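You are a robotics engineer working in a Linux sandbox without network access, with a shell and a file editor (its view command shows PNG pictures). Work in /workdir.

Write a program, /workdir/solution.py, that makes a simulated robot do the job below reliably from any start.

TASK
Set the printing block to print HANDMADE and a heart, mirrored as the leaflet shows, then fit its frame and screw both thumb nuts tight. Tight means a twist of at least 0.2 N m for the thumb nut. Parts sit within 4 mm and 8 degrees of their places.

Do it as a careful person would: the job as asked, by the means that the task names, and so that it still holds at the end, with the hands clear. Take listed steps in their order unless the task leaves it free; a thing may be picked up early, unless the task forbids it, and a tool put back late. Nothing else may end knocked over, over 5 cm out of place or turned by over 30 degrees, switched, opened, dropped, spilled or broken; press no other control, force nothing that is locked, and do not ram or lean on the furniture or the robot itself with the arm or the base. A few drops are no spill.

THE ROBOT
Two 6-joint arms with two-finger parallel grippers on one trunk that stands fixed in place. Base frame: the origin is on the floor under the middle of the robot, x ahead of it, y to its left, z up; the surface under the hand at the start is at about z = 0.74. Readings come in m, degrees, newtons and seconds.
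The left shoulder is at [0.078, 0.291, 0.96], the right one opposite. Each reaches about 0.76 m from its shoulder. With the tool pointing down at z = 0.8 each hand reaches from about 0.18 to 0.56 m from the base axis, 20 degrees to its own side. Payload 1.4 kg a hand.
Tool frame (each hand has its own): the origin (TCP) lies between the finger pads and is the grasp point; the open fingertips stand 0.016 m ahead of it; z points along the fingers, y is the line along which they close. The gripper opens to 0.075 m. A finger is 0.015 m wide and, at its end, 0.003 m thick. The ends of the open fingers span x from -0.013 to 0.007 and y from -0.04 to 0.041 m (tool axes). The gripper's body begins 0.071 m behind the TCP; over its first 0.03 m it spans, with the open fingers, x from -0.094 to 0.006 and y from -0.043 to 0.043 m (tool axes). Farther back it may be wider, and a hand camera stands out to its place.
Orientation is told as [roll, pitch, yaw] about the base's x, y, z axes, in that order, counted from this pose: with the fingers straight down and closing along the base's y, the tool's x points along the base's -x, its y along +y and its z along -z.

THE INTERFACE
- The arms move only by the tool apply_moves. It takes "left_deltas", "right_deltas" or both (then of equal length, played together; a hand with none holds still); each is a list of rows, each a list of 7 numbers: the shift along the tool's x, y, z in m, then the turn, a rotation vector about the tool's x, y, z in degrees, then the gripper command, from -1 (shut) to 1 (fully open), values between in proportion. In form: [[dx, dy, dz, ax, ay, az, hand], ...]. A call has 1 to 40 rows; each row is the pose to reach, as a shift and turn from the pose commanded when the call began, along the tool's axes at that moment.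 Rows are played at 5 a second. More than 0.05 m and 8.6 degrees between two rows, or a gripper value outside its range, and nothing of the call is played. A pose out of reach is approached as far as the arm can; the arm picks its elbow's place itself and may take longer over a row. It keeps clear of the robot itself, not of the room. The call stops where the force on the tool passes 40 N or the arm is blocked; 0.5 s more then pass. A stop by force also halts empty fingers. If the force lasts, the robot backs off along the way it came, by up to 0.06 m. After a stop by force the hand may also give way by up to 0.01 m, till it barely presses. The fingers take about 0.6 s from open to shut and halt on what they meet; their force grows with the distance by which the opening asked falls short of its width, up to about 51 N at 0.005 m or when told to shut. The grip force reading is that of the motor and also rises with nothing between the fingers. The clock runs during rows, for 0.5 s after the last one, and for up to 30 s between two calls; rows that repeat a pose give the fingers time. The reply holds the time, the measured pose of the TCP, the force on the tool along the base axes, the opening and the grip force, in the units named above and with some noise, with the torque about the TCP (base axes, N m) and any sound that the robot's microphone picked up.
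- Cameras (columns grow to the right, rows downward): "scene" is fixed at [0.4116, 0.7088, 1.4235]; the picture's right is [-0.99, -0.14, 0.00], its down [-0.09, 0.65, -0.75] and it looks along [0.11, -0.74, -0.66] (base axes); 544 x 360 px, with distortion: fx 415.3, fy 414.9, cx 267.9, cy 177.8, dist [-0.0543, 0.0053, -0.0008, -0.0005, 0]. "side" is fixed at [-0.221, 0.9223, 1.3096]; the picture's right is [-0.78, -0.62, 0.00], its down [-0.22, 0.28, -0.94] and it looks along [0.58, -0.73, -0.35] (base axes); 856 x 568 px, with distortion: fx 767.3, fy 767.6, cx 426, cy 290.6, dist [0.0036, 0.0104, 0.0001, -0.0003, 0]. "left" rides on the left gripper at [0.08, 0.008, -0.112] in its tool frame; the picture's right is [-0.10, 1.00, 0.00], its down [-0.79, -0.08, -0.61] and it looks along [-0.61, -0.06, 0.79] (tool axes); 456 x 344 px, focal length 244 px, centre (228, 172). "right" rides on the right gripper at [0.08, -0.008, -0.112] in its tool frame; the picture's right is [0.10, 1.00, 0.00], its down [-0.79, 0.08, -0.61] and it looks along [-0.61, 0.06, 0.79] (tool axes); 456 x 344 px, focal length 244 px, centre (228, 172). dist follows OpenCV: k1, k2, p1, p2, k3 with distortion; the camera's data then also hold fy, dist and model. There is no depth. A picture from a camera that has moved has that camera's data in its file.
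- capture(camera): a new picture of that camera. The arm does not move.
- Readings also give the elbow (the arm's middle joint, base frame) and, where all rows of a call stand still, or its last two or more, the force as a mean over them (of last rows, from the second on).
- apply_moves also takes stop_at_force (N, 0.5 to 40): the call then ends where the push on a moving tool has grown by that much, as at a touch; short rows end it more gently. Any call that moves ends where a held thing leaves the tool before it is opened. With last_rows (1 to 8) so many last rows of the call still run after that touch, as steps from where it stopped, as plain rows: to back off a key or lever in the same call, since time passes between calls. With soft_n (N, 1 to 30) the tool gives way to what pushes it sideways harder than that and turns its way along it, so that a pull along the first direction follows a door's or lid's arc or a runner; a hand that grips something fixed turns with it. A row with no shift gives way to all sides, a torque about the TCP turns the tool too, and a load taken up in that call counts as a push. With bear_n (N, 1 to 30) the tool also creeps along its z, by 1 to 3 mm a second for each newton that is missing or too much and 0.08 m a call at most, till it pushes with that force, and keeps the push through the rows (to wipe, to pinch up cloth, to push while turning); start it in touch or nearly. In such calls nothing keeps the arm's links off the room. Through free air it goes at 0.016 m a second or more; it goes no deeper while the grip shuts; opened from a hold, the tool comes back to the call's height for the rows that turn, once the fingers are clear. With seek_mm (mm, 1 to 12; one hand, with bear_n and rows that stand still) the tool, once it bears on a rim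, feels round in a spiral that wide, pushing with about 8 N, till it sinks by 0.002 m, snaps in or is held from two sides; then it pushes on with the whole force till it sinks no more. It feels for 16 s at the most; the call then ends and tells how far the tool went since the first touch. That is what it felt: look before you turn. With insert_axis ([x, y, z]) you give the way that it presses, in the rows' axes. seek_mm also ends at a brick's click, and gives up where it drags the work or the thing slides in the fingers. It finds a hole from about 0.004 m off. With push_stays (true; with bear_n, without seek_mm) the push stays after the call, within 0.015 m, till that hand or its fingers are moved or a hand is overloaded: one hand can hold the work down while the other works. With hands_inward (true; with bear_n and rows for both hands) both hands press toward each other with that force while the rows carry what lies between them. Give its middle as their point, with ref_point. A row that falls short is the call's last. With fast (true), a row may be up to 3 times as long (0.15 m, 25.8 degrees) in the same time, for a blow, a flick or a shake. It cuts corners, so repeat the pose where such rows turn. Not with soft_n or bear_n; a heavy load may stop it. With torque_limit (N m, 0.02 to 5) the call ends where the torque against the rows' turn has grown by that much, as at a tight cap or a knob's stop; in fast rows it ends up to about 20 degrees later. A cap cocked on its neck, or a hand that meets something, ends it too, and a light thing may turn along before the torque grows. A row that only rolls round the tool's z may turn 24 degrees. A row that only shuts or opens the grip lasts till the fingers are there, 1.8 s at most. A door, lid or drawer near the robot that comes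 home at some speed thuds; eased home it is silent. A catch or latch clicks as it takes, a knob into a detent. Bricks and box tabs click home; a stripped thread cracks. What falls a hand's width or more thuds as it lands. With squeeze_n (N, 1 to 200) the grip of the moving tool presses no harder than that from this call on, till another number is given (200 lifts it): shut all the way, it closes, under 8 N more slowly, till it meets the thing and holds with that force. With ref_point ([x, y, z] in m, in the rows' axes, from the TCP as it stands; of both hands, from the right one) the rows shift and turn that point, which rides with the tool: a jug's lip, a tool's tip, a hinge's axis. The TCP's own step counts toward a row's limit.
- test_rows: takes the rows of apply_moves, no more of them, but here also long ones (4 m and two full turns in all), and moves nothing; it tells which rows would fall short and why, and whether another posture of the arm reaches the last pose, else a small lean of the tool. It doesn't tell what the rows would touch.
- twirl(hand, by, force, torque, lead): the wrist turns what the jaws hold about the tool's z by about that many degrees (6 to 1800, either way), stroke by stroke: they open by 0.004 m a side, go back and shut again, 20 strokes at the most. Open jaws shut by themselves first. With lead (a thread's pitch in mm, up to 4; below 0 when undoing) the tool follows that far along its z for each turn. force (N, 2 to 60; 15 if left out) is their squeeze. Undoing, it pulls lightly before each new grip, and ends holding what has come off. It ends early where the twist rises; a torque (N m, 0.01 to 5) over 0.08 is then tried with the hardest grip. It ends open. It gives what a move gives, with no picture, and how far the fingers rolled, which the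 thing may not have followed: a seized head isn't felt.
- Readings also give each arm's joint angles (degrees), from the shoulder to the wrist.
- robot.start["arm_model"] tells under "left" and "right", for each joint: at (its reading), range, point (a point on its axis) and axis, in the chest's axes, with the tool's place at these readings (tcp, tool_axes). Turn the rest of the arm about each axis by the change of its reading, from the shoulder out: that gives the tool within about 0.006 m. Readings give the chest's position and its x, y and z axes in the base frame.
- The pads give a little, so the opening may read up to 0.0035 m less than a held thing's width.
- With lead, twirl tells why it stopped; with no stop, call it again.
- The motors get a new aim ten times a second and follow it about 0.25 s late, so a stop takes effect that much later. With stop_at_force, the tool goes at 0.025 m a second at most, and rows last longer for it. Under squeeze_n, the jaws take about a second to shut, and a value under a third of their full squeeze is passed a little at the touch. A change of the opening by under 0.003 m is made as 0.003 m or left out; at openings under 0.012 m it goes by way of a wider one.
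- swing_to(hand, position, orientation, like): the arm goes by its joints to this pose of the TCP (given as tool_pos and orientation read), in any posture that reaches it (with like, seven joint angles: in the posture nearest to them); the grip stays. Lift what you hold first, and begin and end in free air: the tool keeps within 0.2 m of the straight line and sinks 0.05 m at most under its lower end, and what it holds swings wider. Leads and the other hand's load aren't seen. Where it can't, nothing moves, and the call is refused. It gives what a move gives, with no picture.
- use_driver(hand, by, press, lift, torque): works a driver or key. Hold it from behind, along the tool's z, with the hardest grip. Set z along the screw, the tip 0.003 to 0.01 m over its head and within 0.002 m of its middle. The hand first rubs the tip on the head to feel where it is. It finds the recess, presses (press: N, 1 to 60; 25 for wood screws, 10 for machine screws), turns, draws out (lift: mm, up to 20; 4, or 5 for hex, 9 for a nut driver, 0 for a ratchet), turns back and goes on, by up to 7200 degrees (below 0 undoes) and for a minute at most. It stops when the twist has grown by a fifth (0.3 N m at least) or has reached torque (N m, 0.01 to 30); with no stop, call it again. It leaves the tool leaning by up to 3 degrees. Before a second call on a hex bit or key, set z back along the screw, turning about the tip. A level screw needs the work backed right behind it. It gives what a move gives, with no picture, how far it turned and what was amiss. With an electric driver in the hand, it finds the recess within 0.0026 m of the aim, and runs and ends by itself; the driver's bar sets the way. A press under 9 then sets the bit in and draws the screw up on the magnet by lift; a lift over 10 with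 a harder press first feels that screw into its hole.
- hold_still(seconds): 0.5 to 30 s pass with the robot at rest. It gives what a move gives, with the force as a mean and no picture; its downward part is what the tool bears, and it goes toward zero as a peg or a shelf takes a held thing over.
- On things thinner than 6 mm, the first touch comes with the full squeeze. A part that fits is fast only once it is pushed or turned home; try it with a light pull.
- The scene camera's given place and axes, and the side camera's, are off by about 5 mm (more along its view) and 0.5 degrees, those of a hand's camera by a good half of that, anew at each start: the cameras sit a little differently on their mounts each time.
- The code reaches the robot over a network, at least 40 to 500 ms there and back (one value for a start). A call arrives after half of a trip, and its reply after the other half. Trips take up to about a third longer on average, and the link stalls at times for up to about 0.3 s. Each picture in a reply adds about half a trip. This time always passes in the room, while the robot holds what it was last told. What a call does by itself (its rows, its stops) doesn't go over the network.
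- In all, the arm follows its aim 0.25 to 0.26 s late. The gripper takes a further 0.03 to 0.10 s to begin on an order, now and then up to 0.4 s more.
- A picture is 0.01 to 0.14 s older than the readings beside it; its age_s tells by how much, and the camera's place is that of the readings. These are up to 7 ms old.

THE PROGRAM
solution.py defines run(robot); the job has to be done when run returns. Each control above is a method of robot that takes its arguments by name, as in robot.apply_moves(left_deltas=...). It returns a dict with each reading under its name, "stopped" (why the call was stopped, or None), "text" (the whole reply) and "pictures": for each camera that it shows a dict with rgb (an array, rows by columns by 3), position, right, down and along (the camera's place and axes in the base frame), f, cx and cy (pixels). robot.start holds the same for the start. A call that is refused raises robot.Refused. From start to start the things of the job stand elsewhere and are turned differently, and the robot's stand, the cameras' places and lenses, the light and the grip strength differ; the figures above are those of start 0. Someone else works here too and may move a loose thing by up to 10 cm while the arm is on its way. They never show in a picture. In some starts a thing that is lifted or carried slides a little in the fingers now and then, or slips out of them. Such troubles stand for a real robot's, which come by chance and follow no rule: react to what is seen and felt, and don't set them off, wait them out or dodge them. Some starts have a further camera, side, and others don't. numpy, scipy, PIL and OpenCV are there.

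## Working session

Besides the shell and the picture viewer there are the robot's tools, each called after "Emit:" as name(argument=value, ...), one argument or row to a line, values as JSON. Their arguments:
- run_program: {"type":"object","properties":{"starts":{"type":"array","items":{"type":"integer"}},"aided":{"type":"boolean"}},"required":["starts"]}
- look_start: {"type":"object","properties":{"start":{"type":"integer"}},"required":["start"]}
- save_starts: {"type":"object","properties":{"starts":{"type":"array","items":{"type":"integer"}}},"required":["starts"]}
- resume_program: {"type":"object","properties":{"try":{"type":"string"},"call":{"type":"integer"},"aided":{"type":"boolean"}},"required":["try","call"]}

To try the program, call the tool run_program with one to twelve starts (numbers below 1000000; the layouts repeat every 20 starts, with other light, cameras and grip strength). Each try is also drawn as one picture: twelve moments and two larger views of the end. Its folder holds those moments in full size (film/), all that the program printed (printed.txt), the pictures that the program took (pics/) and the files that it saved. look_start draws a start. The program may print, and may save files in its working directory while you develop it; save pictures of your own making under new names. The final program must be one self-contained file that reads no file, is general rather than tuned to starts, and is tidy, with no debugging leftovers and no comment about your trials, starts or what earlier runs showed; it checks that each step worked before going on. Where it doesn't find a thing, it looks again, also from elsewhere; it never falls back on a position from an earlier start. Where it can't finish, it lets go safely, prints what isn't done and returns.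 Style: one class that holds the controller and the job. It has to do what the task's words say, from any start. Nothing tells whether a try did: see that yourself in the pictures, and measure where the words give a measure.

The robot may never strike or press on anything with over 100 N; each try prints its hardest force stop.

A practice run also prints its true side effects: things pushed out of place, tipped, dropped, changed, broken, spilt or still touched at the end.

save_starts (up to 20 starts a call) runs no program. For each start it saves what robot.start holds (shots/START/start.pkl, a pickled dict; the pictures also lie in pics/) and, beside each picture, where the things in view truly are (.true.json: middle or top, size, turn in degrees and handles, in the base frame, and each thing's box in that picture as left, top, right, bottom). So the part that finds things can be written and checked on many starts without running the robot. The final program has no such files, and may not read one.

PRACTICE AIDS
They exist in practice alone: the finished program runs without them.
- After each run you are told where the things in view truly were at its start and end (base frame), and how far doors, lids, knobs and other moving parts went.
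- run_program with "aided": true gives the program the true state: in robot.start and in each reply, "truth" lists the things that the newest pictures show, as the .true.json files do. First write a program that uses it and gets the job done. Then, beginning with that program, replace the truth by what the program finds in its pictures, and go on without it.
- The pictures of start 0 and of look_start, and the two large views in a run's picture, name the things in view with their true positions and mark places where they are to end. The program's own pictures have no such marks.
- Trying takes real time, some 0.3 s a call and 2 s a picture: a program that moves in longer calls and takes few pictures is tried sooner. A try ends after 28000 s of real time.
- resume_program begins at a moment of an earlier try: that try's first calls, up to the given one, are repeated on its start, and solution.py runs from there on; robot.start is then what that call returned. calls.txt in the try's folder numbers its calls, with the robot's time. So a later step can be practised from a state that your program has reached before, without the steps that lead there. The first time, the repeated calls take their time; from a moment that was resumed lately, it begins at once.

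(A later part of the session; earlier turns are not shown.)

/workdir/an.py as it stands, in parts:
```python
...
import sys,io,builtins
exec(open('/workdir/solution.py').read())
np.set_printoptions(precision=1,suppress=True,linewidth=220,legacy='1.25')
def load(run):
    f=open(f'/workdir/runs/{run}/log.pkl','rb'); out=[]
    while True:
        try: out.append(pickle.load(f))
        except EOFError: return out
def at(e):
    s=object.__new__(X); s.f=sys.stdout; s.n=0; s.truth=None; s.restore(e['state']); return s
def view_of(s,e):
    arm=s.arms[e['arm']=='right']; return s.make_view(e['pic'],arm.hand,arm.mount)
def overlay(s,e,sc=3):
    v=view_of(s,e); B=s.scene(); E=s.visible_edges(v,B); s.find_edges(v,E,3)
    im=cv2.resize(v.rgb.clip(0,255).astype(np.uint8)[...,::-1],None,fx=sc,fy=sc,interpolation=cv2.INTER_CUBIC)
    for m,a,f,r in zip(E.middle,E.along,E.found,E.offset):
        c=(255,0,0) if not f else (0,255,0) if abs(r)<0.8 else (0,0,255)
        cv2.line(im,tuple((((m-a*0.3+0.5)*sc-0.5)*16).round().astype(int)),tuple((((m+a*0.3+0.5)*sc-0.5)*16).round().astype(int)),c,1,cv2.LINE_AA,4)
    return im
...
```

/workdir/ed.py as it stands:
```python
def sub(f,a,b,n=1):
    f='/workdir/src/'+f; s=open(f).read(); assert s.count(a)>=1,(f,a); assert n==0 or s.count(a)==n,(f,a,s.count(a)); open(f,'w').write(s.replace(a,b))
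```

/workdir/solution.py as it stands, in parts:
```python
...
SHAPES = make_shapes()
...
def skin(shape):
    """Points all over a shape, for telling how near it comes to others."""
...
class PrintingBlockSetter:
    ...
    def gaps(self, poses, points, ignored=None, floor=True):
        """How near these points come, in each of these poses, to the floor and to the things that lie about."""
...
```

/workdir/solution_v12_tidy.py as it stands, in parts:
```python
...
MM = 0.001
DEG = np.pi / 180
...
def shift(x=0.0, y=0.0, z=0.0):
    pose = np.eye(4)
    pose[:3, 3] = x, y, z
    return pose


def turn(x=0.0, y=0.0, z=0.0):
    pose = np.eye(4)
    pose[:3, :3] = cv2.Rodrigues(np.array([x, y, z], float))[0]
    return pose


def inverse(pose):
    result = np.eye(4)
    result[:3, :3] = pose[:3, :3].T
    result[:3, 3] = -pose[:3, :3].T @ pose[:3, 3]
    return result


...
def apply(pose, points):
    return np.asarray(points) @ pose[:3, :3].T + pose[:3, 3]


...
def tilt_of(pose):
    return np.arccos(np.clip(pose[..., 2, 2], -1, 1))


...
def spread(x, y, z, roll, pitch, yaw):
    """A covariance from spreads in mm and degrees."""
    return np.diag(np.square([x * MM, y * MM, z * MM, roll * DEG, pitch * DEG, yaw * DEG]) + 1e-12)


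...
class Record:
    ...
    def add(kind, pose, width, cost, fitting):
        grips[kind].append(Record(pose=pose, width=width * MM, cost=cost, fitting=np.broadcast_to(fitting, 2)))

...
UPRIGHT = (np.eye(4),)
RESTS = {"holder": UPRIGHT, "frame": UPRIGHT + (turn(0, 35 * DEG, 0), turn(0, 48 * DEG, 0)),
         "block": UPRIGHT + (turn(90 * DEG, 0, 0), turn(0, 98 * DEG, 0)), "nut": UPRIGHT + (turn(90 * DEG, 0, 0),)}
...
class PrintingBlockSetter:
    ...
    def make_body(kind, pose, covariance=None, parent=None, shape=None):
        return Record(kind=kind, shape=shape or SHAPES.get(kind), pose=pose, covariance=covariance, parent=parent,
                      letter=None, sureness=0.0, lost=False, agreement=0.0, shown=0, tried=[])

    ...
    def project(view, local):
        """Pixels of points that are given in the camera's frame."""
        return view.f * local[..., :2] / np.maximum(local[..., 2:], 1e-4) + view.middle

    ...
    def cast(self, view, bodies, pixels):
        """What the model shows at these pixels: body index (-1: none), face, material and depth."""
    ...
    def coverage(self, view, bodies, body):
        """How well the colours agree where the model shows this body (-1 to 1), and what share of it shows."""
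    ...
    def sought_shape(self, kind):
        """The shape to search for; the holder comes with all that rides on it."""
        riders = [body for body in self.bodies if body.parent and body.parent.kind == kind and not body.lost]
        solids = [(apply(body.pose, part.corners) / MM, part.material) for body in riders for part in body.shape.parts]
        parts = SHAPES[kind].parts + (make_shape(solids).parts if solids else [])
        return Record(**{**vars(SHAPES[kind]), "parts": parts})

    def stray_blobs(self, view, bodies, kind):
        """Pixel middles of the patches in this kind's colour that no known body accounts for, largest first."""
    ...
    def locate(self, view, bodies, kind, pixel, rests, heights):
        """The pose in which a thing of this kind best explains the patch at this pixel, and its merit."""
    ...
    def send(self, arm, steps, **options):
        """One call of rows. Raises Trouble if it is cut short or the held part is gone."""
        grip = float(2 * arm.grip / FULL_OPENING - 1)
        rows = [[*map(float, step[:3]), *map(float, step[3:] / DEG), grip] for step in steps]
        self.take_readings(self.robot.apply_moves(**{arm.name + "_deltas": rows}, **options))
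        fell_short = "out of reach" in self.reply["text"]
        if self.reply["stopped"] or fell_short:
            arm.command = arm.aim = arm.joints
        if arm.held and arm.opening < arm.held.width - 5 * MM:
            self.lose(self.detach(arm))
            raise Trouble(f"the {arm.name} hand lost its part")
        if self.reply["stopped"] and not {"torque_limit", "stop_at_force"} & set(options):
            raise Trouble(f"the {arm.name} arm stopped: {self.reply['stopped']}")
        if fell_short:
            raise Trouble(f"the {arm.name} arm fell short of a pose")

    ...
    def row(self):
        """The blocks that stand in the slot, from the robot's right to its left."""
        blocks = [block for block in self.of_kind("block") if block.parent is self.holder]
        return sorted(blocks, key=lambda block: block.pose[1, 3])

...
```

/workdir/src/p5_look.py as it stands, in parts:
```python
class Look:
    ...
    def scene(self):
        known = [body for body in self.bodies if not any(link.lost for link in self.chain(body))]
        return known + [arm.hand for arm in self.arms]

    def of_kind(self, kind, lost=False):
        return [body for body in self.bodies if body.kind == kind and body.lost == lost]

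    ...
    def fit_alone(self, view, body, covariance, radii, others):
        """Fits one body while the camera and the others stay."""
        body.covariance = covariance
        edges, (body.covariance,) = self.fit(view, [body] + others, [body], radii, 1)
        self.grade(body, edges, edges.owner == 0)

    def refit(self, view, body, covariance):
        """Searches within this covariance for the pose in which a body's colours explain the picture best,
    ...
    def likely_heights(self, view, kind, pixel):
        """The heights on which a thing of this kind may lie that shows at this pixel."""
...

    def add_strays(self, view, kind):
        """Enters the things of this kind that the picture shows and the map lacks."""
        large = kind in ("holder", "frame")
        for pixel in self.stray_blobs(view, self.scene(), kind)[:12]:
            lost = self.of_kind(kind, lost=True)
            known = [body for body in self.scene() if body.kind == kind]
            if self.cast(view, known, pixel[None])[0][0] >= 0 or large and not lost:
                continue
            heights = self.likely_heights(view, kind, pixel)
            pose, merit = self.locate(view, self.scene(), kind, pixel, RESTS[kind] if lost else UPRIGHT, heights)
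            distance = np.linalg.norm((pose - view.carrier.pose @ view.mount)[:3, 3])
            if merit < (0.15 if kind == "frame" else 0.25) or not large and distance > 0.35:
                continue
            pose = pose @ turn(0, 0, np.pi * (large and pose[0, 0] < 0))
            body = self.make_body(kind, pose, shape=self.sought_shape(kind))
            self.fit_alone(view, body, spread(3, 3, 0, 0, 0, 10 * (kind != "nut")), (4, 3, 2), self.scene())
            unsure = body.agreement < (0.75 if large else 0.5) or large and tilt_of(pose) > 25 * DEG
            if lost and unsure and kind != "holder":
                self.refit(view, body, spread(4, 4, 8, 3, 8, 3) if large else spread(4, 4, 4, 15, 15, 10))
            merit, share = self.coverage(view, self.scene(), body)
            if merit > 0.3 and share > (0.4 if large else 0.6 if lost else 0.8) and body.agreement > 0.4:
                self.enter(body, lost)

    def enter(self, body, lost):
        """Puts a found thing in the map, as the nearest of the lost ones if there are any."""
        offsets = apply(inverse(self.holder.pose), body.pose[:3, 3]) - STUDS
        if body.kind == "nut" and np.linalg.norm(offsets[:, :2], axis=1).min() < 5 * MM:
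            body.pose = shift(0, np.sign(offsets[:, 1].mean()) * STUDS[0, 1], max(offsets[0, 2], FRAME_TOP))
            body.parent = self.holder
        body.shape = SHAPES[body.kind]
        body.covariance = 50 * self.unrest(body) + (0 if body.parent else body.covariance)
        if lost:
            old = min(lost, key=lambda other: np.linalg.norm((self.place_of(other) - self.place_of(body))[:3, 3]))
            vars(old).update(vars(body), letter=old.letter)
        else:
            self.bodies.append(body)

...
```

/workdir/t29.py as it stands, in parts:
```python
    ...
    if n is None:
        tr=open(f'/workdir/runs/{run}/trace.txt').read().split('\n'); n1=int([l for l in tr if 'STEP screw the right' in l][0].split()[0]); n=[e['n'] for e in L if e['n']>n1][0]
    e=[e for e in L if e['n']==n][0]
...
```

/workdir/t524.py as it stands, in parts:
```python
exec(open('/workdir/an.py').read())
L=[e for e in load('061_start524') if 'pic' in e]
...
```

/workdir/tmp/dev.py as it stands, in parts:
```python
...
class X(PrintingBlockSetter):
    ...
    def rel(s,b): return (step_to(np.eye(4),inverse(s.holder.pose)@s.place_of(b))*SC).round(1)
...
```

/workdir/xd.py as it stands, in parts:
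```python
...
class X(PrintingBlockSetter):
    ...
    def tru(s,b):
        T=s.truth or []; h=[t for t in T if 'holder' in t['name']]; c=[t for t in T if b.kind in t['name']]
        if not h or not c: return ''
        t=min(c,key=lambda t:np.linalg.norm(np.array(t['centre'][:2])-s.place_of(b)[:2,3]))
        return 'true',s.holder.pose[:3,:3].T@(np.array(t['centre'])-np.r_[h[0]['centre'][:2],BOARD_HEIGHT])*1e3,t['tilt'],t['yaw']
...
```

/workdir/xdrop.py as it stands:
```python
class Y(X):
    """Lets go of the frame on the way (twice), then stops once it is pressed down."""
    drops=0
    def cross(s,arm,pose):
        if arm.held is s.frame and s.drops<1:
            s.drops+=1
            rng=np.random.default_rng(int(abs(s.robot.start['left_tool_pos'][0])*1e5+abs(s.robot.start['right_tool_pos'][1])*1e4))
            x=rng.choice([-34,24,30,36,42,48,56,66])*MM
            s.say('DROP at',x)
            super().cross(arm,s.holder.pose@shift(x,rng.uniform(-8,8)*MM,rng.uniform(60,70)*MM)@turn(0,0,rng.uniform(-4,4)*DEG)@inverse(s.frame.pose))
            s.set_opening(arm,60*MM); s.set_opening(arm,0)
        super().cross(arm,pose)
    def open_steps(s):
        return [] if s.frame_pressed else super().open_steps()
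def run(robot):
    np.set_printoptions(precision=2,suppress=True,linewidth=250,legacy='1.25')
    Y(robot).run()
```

View /workdir/tmp/o.png

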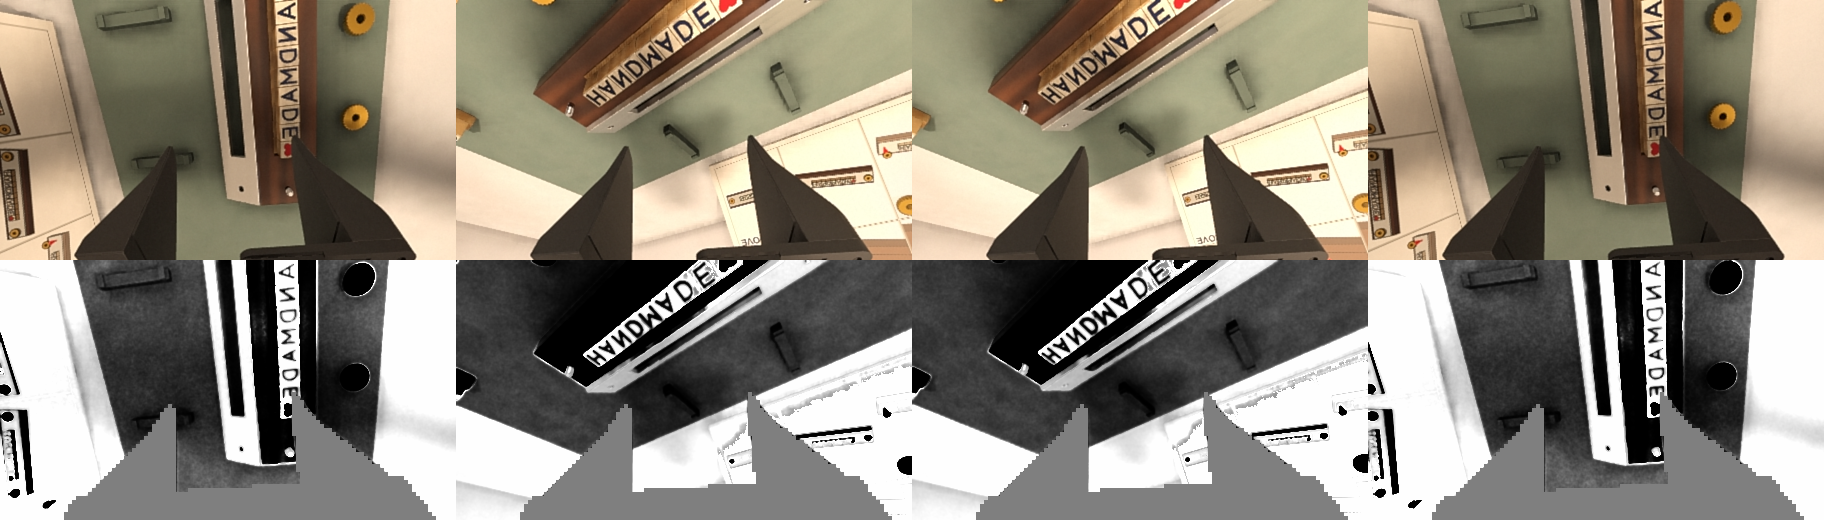

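```bash
cd /workdir && cp solution.py tmp/devA.py && rm -rf src_v13a && cp -r src src_v13a && python3 - <<'E'
from ed import sub
s=open('src/p5_look.py').read()
a=s.index('    def add_strays(self, view, kind):'); b=s.index('    def enter(self, body, lost):')
new='''    def fit_stray(self, view, kind, pixel, rests):
        """A thing of this kind that lies in one of these ways, fitted to the patch at this pixel, or None."""
        large = kind in ("holder", "frame")
        pose, merit = self.locate(view, self.scene(), kind, pixel, rests, self.likely_heights(view, kind, pixel))
        distance = np.linalg.norm((pose - view.carrier.pose @ view.mount)[:3, 3])
        if merit < (0.15 if kind == "frame" else 0.25) or not large and distance > 0.35:
            return None
        body = self.make_body(kind, pose @ turn(0, 0, np.pi * (large and pose[0, 0] < 0)), shape=self.sought_shape(kind))
        self.fit_alone(view, body, spread(3, 3, 0, 0, 0, 10 * (kind != "nut")), (4, 3, 2), self.scene())
        return body

    def add_strays(self, view, kind):
        """Enters the things of this kind that the picture shows and the map lacks."""
        large = kind in ("holder", "frame")
        for pixel in self.stray_blobs(view, self.scene(), kind)[:12]:
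            lost = self.of_kind(kind, lost=True)
            known = [body for body in self.scene() if body.kind == kind]
            if self.cast(view, known, pixel[None])[0][0] >= 0 or large and not lost:
                continue
            choices = [[rest] for rest in RESTS[kind]] if large else [RESTS[kind] if lost else UPRIGHT]
            fits = [body for rests in choices if (body := self.fit_stray(view, kind, pixel, rests))]
            if not fits:
                continue
            body = max(fits, key=lambda body: body.agreement)
            unsure = body.agreement < (0.75 if large else 0.5) or large and tilt_of(body.pose) > 25 * DEG
            if lost and unsure and kind != "holder":
                self.refit(view, body, spread(4, 4, 8, 3, 8, 3) if large else spread(4, 4, 4, 15, 15, 10))
            merit, share = self.coverage(view, self.scene(), body)
            if merit > 0.3 and share > (0.4 if large else 0.6 if lost else 0.8) and body.agreement > 0.4:
                self.enter(body, lost)

'''
open('src/p5_look.py','w').write(s[:a]+new+s[b:])
E
python3 build.py xd.py && cp solution.py tmp/devB.py && cp solution_v12_tidy.py tmp/dev0.py && (echo; echo; cat xd.py) >> tmp/dev0.py && cat > tfr.py <<'E'
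import sys,glob,os
src=open('/workdir/an.py').read().replace("/workdir/solution.py",sys.argv[1]); exec(src)
res=[]
for run in sorted(glob.glob('/workdir/runs/0[46][0-9]_*')+glob.glob('/workdir/runs/05[0-5]_*')):
    if not os.path.exists(run+'/log.pkl') or not os.path.exists(run+'/trace.txt'): continue
    if 'lost its part' not in open(run+'/trace.txt').read() and '044' not in run and '045' not in run and '047' not in run: continue
    seen=set()
    for e in load(os.path.basename(run)):
        if 'pic' not in e or not e['truth'] or not e['fitted']: continue
        s=at(e); s.truth=e['truth']
        if s.frame.parent is not None or s.holder.lost or len(s.row())<9: continue
        t=s.tru(s.frame)
        if not t or abs(t[1][0])>125 or abs(t[1][0])<5: continue
        v=view_of(s,e); true=shift(*s.holder.pose[:3,3])@shift(*(s.holder.pose[:3,:3]@t[1]*MM))
        c=s.project(v,apply(inverse(v.carrier.pose@v.mount),true[:3,3]))
        if not(0<c[0]<456 and 0<c[1]<220): continue
        key=(tuple(np.round(t[1]/4)),tuple(np.round(v.carrier.pose[:3,3]/0.004)))
        if key in seen: continue
        seen.add(key); s.frame.lost=True; s.add_strays(v,'frame')
        tilt=min(t[2],180-t[2]); m=apply(inverse(s.holder.pose)@s.frame.pose,s.frame.shape.middle)/MM
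        err=np.linalg.norm(m-t[1]); et=abs(tilt_of(s.frame.pose)/DEG-tilt)
        r='miss' if s.frame.lost else 'good' if err<6 and et<6 else 'BAD'
        res.append(r); print(os.path.basename(run),e['n'],t[1].round(),tilt,r,'' if s.frame.lost else '%.1f %.1f %.2f'%(err,et,s.frame.agreement),flush=True)
print(Counter(res))
E
(OMP_NUM_THREADS=1 python3 tfr.py tmp/devA.py > tmp/A.txt 2>&1 &) ; OMP_NUM_THREADS=1 python3 tfr.py tmp/devB.py > tmp/B.txt 2>&1; OMP_NUM_THREADS=1 python3 tfr.py tmp/dev0.py > tmp/0.txt 2>&1; tail -qn1 tmp/0.txt tmp/A.txt tmp/B.txt; paste <(cut -c1-70 tmp/0.txt) <(sed 's/.*\] [0-9]* //' tmp/A.txt) <(sed 's/.*\] [0-9]* //' tmp/B.txt) | grep -v "good.*good.*good" | grep -v "miss.*miss.*miss" | head -50
```

```text
Counter({'miss': 62, 'good': 32, 'BAD': 10})
Counter({'miss': 61, 'good': 33, 'BAD': 10})
Counter({'miss': 59, 'good': 36, 'BAD': 9})
044_start206 218 [42.  2. 17.] 42 miss 	good 2.1 0.1 0.95	good 2.1 0.1 0.95
044_start206 224 [42.  2. 17.] 42 miss 	miss 	good 3.4 0.5 0.93
044_start206 230 [42.  2. 17.] 42 miss 	miss 	good 1.7 0.0 0.93
045_start206 218 [50.  2. 15.] 33 good 1.5 0.4 0.89	good 1.5 0.4 0.89	BAD 15.1 4.2 0.72
045_start206 271 [48.  8. 15.] 35 BAD 13.6 13.4 0.64	BAD 13.6 13.4 0.64	good 4.3 0.7 0.97
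045_start206 376 [65. 62.  3.] 0 BAD 25.6 5.1 0.75	BAD 25.6 5.1 0.75	BAD 25.6 5.1 0.75
047_start119 327 [40.  9. 18.] 47 BAD 13.6 1.0 0.81	good 3.2 0.7 0.90	good 3.2 0.7 0.90
047_start119 378 [38. 12. 19.] 54 BAD 9.1 9.9 1.00	BAD 9.1 9.9 1.00	BAD 53.7 10.5 1.00
047_start119 406 [-8.  0. 42.] 48 BAD 15.8 28.0 0.67	BAD 15.8 28.0 0.67	good 3.5 1.3 0.97
047_start119 431 [-8.  0. 42.] 48 BAD 4.7 13.0 0.82	BAD 1.4 11.0 0.92	BAD 1.4 11.0 0.92
047_start119 442 [-8.  0. 42.] 48 BAD 16.5 29.1 0.70	BAD 16.5 29.1 0.70	BAD 16.5 29.1 0.70
047_start119 479 [ 5.  1. 46.] 24 miss 	BAD 44.6 29.9 0.55	BAD 44.6 29.9 0.55
047_start119 484 [ 5.  0. 50.] 5 BAD 13.2 1.7 0.62	BAD 13.2 1.7 0.62	BAD 13.2 1.7 0.62
061_start521 220 [43. -5. 17.] 41 good 4.4 0.4 1.00	good 4.4 0.4 1.00	miss 
061_start524 189 [48. -3. 15.] 35 miss 	miss 	good 1.6 0.2 0.89
061_start527 233 [-71.   8.  11.] 22 BAD 8.7 8.4 0.91	BAD 8.7 8.4 0.91	BAD 8.7 8.4 0.91
061_start527 235 [-71.   8.  11.] 22 miss 	miss 	BAD 7.5 1.3 0.48
061_start527 237 [-71.   8.  11.] 22 BAD 15.2 4.4 0.78	BAD 15.2 4.4 0.78	miss 
061_start527 241 [-71.   8.  11.] 22 good 0.9 1.3 0.97	miss 	miss 
```

```bash
cd /workdir && sed -e "s/abs(t\[1\]\[0\])>125 or/abs(t[1][0])<=125 or/" -e "s/ or len(s.row())<9//" -e "s/glob.glob('\/workdir\/runs\/0\[46\]\[0-9\]_\*')+glob.glob('\/workdir\/runs\/05\[0-5\]_\*')/glob.glob('\/workdir\/runs\/061_*')/" -e "s/if not(0<c\[0\]<456 and 0<c\[1\]<220): continue/if not(0<c[0]<456 and 0<c[1]<220) or s.frame.shown<70: continue/" tfr.py > tfr2.py && (OMP_NUM_THREADS=1 timeout 550 python3 tfr2.py tmp/dev0.py > tmp/0.txt 2>&1 &) ; OMP_NUM_THREADS=1 timeout 550 python3 tfr2.py tmp/devB.py > tmp/B.txt 2>&1; sleep 15; tail -qn1 tmp/0.txt tmp/B.txt; paste <(cut -c1-70 tmp/0.txt) <(sed 's/.*\] [0-9]* //' tmp/B.txt) | grep -v "good.*good"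 | grep -v "miss.*miss" | head -30
```

```text
061_start526 162 [135.   0.  15.] 0 miss 
Counter({'miss': 176, 'BAD': 58, 'good': 8})
061_start520 5 [135.   2.  15.] 0 BAD 27.5 0.0 0.75	BAD 34.3 47.6 0.50
061_start520 7 [135.   2.  15.] 0 BAD 14.9 2.6 0.65	BAD 14.9 2.6 0.65
061_start520 12 [135.   2.  15.] 0 BAD 24.3 0.0 0.84	BAD 34.9 48.0 0.86
061_start520 21 [135.   2.  15.] 0 BAD 45.1 10.6 0.60	BAD 45.1 10.6 0.60
061_start520 29 [135.   2.  15.] 0 BAD 74.8 11.6 1.00	BAD 74.8 11.6 1.00
061_start520 200 [135.   2.  15.] 0 BAD 13.7 1.4 0.90	BAD 13.7 1.4 0.90
061_start520 207 [135.   2.  15.] 0 BAD 19.0 3.6 0.63	BAD 19.0 3.6 0.63
061_start520 209 [135.   2.  15.] 0 BAD 19.7 0.0 0.84	BAD 19.7 0.0 0.84
061_start521 5 [135.   1.  15.] 0 BAD 19.4 2.8 0.97	BAD 19.4 2.8 0.97
061_start521 188 [136.   1.  15.] 0 BAD 18.6 3.9 0.56	BAD 18.6 3.9 0.56
061_start521 195 [136.   1.  15.] 0 BAD 24.3 2.7 0.64	BAD 24.3 2.7 0.64
061_start522 5 [135.  -0.  15.] 0 BAD 25.4 2.7 1.00	BAD 25.4 2.7 1.00
061_start522 7 [135.  -0.  15.] 0 BAD 16.6 3.0 0.65	BAD 16.6 3.0 0.65
061_start522 12 [135.  -0.  15.] 0 BAD 23.7 3.0 1.00	BAD 25.6 35.4 0.81
061_start522 14 [135.  -0.  15.] 0 BAD 21.2 4.0 0.83	BAD 21.2 4.0 0.83
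061_start522 21 [135.  -1.  15.] 0 BAD 41.4 2.0 0.49	BAD 41.4 2.0 0.49
061_start522 29 [135.  -0.  15.] 0 BAD 52.5 1.9 0.68	BAD 52.5 1.9 0.68
061_start522 74 [135.  -0.  15.] 0 BAD 24.9 2.6 1.00	BAD 24.9 2.6 1.00
061_start522 108 [135.  -0.  15.] 0 BAD 38.0 4.6 0.72	BAD 38.0 4.6 0.72
061_start522 115 [135.  -0.  15.] 0 BAD 127.4 0.9 0.40	BAD 127.4 0.9 0.40
061_start522 174 [135.   0.  15.] 0 BAD 52.1 7.7 0.51	BAD 52.1 7.7 0.51
061_start522 212 [135.  -0.  15.] 0 BAD 27.0 2.9 0.73	BAD 27.0 2.9 0.73
061_start523 5 [134.   1.  15.] 0 BAD 22.6 0.0 0.83	BAD 22.6 0.0 0.83
061_start523 7 [134.   1.  15.] 0 BAD 21.7 4.6 0.75	BAD 21.7 4.6 0.75
061_start523 12 [134.   1.  15.] 0 BAD 31.7 2.7 0.85	BAD 19.1 46.6 0.46
061_start523 14 [134.   1.  15.] 0 BAD 22.2 4.2 0.66	BAD 22.2 4.2 0.66
061_start523 16 [134.   1.  15.] 0 BAD 26.5 10.8 0.71	BAD 26.5 10.8 0.71
061_start523 182 [135.   1.  15.] 0 BAD 21.4 4.8 0.62	BAD 21.4 4.8 0.62
061_start524 3 [135.  -1.  15.] 0 miss 	BAD 105.3 48.4 0.78
061_start524 5 [135.  -1.  15.] 0 BAD 30.7 2.8 0.86	BAD 19.0 35.8 0.88
```

```bash
cd /workdir && python3 - <<'E'
from ed import sub
sub('p5_look.py','''    def fit_stray(self, view, kind, pixel, rests):
        """A thing of this kind that lies in one of these ways, fitted to the patch at this pixel, or None."""
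        large = kind in ("holder", "frame")
        pose, merit = self.locate(view, self.scene(), kind, pixel, rests, self.likely_heights(view, kind, pixel))
''','''    def fit_stray(self, view, kind, pixel, rests, heights):
        """A thing of this kind that lies in one of these ways, fitted to the patch at this pixel, or None."""
        large = kind in ("holder", "frame")
        pose, merit = self.locate(view, self.scene(), kind, pixel, rests, heights)
''')
sub('p5_look.py','''        body = self.make_body(kind, pose @ turn(0, 0, np.pi * (large and pose[0, 0] < 0)), shape=self.sought_shape(kind))
''','''        pose = pose @ turn(0, 0, np.pi * (large and pose[0, 0] < 0))
        body = self.make_body(kind, pose, shape=self.sought_shape(kind))
''')
sub('p5_look.py','''    def add_strays(self, view, kind):''','''    def credibility(self, body):
        """How well a fitted thing's edges agree; less if it would cut into another thing or float without support."""
        gap = self.gaps(body.pose[None], skin(SHAPES[body.kind]), floor=False)[0]
        on_floor = body.pose[2, 3] < MM
        return body.agreement - min(0.5, abs(min(gap, 0) if on_floor else gap) / (15 * MM))

    def add_strays(self, view, kind):''')
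sub('p5_look.py','''            choices = [[rest] for rest in RESTS[kind]] if large else [RESTS[kind] if lost else UPRIGHT]
            fits = [body for rests in choices if (body := self.fit_stray(view, kind, pixel, rests))]
            if not fits:
                continue
            body = max(fits, key=lambda body: body.agreement)
''','''            rests, heights = RESTS[kind] if lost else UPRIGHT, self.likely_heights(view, kind, pixel)
            choices = [([rest], [height]) for rest in rests for height in heights] if large else [(rests, heights)]
            fits = [body for choice in choices if (body := self.fit_stray(view, kind, pixel, *choice))]
            if not fits:
                continue
            body = max(fits, key=self.credibility)
''')
E
python3 build.py xd.py && cp solution.py tmp/devC.py && cp tmp/B.txt tmp/B2.txt && cp tmp/0.txt tmp/02.txt && (OMP_NUM_THREADS=1 timeout 560 python3 tfr2.py tmp/devC.py > tmp/C2.txt 2>&1 &) ; OMP_NUM_THREADS=1 timeout 560 python3 tfr.py tmp/devC.py > tmp/C.txt 2>&1; tail -n1 tmp/C.txt; grep BAD tmp/C.txt | head -20; while pgrep -f tfr2.py >/dev/null; do sleep 3; done; n=$(wc -l < tmp/02.txt); for f in 02 B2 C2; do echo $f $(wc -l < tmp/$f.txt); head -$n tmp/$f.txt | grep -o "good\|BAD\|miss" | sort | uniq -c | tr '\n' ' '; echo; done
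```

```text
Counter({'miss': 59, 'good': 37, 'BAD': 8})
045_start206 376 [65. 62.  3.] 0 BAD 25.6 5.1 0.75
047_start119 378 [38. 12. 19.] 54 BAD 75.7 0.5 0.88
047_start119 442 [-8.  0. 42.] 48 BAD 16.5 29.1 0.70
047_start119 479 [ 5.  1. 46.] 24 BAD 44.6 29.9 0.55
047_start119 484 [ 5.  0. 50.] 5 BAD 13.2 1.7 0.62
061_start521 220 [43. -5. 17.] 41 BAD 13.3 1.7 0.62
061_start527 233 [-71.   8.  11.] 22 BAD 8.7 8.4 0.91
061_start527 237 [-71.   8.  11.] 22 BAD 15.2 4.4 0.78
Counter({'miss': 59, 'good': 37, 'BAD': 8})
02 215
     53 BAD       8 good     154 miss 
B2 243
     55 BAD       8 good     152 miss 
C2 243
     37 BAD      28 good     150 miss 
```

```bash
cd /workdir && grep BAD tmp/C2.txt | awk '{print $1,$2,$(NF-2),$(NF-1),$NF}' | tr '\n' ';' | cut -c1-1500; cat > tv.py <<'E'
exec(open('/workdir/an.py').read())
ims=[]
for a in sys.argv[1:]:
    run,n=a.split(':'); e=[e for e in load('061_start'+run) if 'pic' in e and e['n']==int(n)][0]
    s=at(e); v=view_of(s,e); s.frame.lost=True; B=s.scene()
    for pixel in s.stray_blobs(v,B,'frame')[:1]:
        for rest in RESTS['frame']:
            for h in s.likely_heights(v,'frame',pixel):
                b=s.fit_stray(v,'frame',pixel,[rest],[h])
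                if b and rest is RESTS['frame'][0]: print(a,round(h,3),s.rel(b),b.shown,round(b.agreement,2),round(s.credibility(b),2))
    s.add_strays(v,'frame'); print(a,'->',s.rel(s.frame),round(s.frame.agreement,2))
    ims.append(overlay(s,e,2)[:520])
cv2.imwrite('tmp/o.png',cv2.resize(np.vstack([np.hstack(ims[:2]),np.hstack(ims[2:4])]),None,fx=0.8,fy=0.8,interpolation=cv2.INTER_AREA))
E
echo; python3 tv.py $(grep BAD tmp/C2.txt | awk '{print substr($1,10)":"$2}' | sed -n '1p;4p;9p;14p')
```

```text
061_start520 5 7.6 0.0 0.99;061_start520 14 4.1 6.1 0.53;061_start520 21 45.1 10.6 0.60;061_start520 29 74.8 11.6 1.00;061_start520 200 13.7 1.4 0.90;061_start520 207 19.0 3.6 0.63;061_start521 188 18.6 3.9 0.56;061_start521 195 24.3 2.7 0.64;061_start522 5 34.5 45.6 0.43;061_start522 12 28.5 36.7 0.43;061_start522 21 41.4 2.0 0.49;061_start522 29 52.5 1.9 0.68;061_start522 108 38.0 4.6 0.72;061_start522 115 127.4 0.9 0.40;061_start522 174 52.1 7.7 0.51;061_start522 212 27.0 2.9 0.73;061_start523 12 33.2 37.1 0.43;061_start523 16 26.5 10.8 0.71;061_start523 182 21.4 4.8 0.62;061_start524 3 105.3 48.4 0.78;061_start524 14 26.5 4.4 0.91;061_start524 28 13.2 2.4 0.98;061_start525 3 113.7 48.0 1.00;061_start525 5 16.4 1.2 0.75;061_start525 10 2.5 6.4 0.70;061_start525 12 35.2 46.2 0.41;061_start525 211 12.4 1.5 0.90;061_start525 218 19.3 3.1 0.82;061_start526 5 19.6 47.7 0.92;061_start526 7 23.6 3.8 0.79;061_start526 29 25.2 4.0 0.87;061_start526 52 7.4 2.7 0.41;061_start526 205 19.0 3.3 0.65;061_start527 3 23.1 4.9 0.51;061_start527 5 28.9 45.8 0.92;061_start527 12 30.1 44.7 1.00;061_start527 14 27.2 4.0 0.79;061_start527 160 60.9 5.2 0.59;061_start527 218 21.9 5.0 0.65;Counter({'miss': 174, 39, 'good': 29});

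520:5 -0.0 [149.3 -18.1   0.    0.   -0.    0.9] 69 0.75 0.51
520:5 0.012 [135.4  -5.6  12.    0.   -0.   -0. ] 74 0.99 0.98
520:5 -> [135.4  -5.6  12.    0.   -0.   -0. ] 0.99
520:29 -0.0 [164.7  70.5  -0.   -0.    0.   -0.2] 75 0.69 0.51
520:29 -> [162.3  70.9   1.8   0.1  11.6  -0.3] 1.0
522:5 -0.0 [150.2 -12.9   0.   -0.   -0.    0.7] 76 0.71 0.44
522:5 0.012 [135.5  -2.3  12.   -0.   -0.    0. ] 86 0.78 0.77
522:5 -> [102.1  -3.7  27.9   0.3  45.6   0.8] 0.43
522:115 -0.0 [200.5 123.3   0.    0.    0.    3.8] 106 0.32 0.32
522:115 -> [195.  111.5  -0.9   0.4   0.8   1.5] 0.4
```

View /workdir/tmp/o.png

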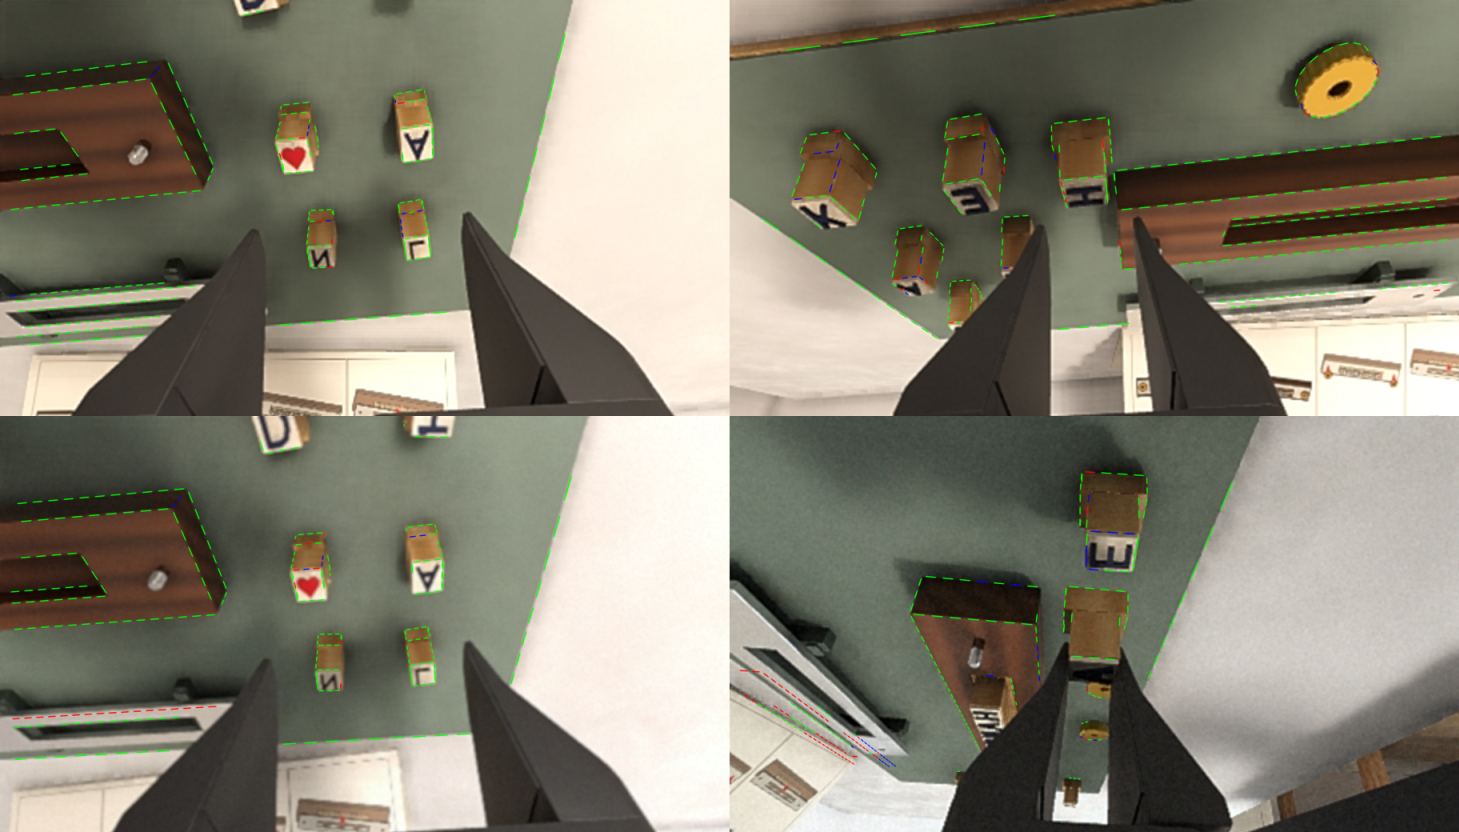

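```bash
cd /workdir && python3 - <<'E'
from ed import sub
sub('p5_look.py','''        if merit < (0.15 if kind == "frame" else 0.25) or not large and distance > 0.35:
            return None
''','''        aside = abs(apply(inverse(self.holder.pose), pose[:3, 3])[0])
        unlikely = tilt_of(pose) > 25 * DEG and aside > 65 * MM if large else distance > 0.35
        if merit < (0.15 if kind == "frame" else 0.25) or unlikely:
            return None
''')
E
python3 build.py xd.py && cp solution.py tmp/devD.py && (OMP_NUM_THREADS=1 timeout 560 python3 tfr2.py tmp/devD.py > tmp/D2.txt 2>&1 &) ; OMP_NUM_THREADS=1 timeout 560 python3 tfr.py tmp/devD.py > tmp/D.txt 2>&1; tail -n1 tmp/D.txt; while pgrep -f tfr2.py >/dev/null; do sleep 3; done; n=$(wc -l < tmp/02.txt); for f in 02 C2 D2; do head -$n tmp/$f.txt | grep -o "good\|BAD\|miss" | sort | uniq -c | tr '\n' ' '; echo; done; diff -u src_v12/p5_look.py src/p5_look.py; sed -i 's/rng.choice(\[-34,24,30,36,42,48,56,66\])/rng.choice([-28,20,28,34,40,46,90,125])/' xdrop.py; python3 build.py xd.py xdrop.py
```

```text
Counter({'miss': 59, 'good': 37, 'BAD': 8})
     53 BAD       8 good     154 miss 
     37 BAD      28 good     150 miss 
     33 BAD      31 good     151 miss 
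--- src_v12/p5_look.py	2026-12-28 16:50:07.591994087 +0000
+++ src/p5_look.py	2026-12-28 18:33:53.435627123 +0000
@@ -241,6 +241,26 @@
                         "nut": [FRAME_TOP, THREAD_TOP]}[kind]
         return heights + [CRADLE_TOP] * (kind == "frame")
 
+    def fit_stray(self, view, kind, pixel, rests, heights):
+        """A thing of this kind that lies in one of these ways, fitted to the patch at this pixel, or None."""
+        large = kind in ("holder", "frame")
+        pose, merit = self.locate(view, self.scene(), kind, pixel, rests, heights)
+        distance = np.linalg.norm((pose - view.carrier.pose @ view.mount)[:3, 3])
+        aside = abs(apply(inverse(self.holder.pose), pose[:3, 3])[0])
+        unlikely = tilt_of(pose) > 25 * DEG and aside > 65 * MM if large else distance > 0.35
+        if merit < (0.15 if kind == "frame" else 0.25) or unlikely:
+            return None
+        pose = pose @ turn(0, 0, np.pi * (large and pose[0, 0] < 0))
+        body = self.make_body(kind, pose, shape=self.sought_shape(kind))
+        self.fit_alone(view, body, spread(3, 3, 0, 0, 0, 10 * (kind != "nut")), (4, 3, 2), self.scene())
+        return body
+
+    def credibility(self, body):
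+        """How well a fitted thing's edges agree; less if it would cut into another thing or float without support."""
+        gap = self.gaps(body.pose[None], skin(SHAPES[body.kind]), floor=False)[0]
+        on_floor = body.pose[2, 3] < MM
+        return body.agreement - min(0.5, abs(min(gap, 0) if on_floor else gap) / (15 * MM))
+
     def add_strays(self, view, kind):
         """Enters the things of this kind that the picture shows and the map lacks."""
         large = kind in ("holder", "frame")
@@ -249,15 +269,14 @@
             known = [body for body in self.scene() if body.kind == kind]
             if self.cast(view, known, pixel[None])[0][0] >= 0 or large and not lost:
                 continue
-            heights = self.likely_heights(view, kind, pixel)
-            pose, merit = self.locate(view, self.scene(), kind, pixel, RESTS[kind] if lost else UPRIGHT, heights)
-            distance = np.linalg.norm((pose - view.carrier.pose @ view.mount)[:3, 3])
-            if merit < (0.15 if kind == "frame" else 0.25) or not large and distance > 0.35:
+            rests, heights = RESTS[kind] if lost else UPRIGHT, self.likely_heights(view, kind, pixel)
+            choices = [([rest], [height]) for rest in rests for height in heights] if large else [(rests, heights)]
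+            fits = [body for choice in choices if (body := self.fit_stray(view, kind, pixel, *choice))]
+            if not fits:
                 continue
-            pose = pose @ turn(0, 0, np.pi * (large and pose[0, 0] < 0))
-            body = self.make_body(kind, pose, shape=self.sought_shape(kind))
-            self.fit_alone(view, body, spread(3, 3, 0, 0, 0, 10 * (kind != "nut")), (4, 3, 2), self.scene())
-            if lost and body.agreement < (0.75 if large else 0.5) and kind != "holder":
+            body = max(fits, key=self.credibility)
+            unsure = body.agreement < (0.75 if large else 0.5) or large and tilt_of(body.pose) > 25 * DEG
+            if lost and unsure and kind != "holder":
                 self.refit(view, body, spread(4, 4, 8, 3, 8, 3) if large else spread(4, 4, 4, 15, 15, 10))
             merit, share = self.coverage(view, self.scene(), body)
             if merit > 0.3 and share > (0.4 if large else 0.6 if lost else 0.8) and body.agreement > 0.4:
```

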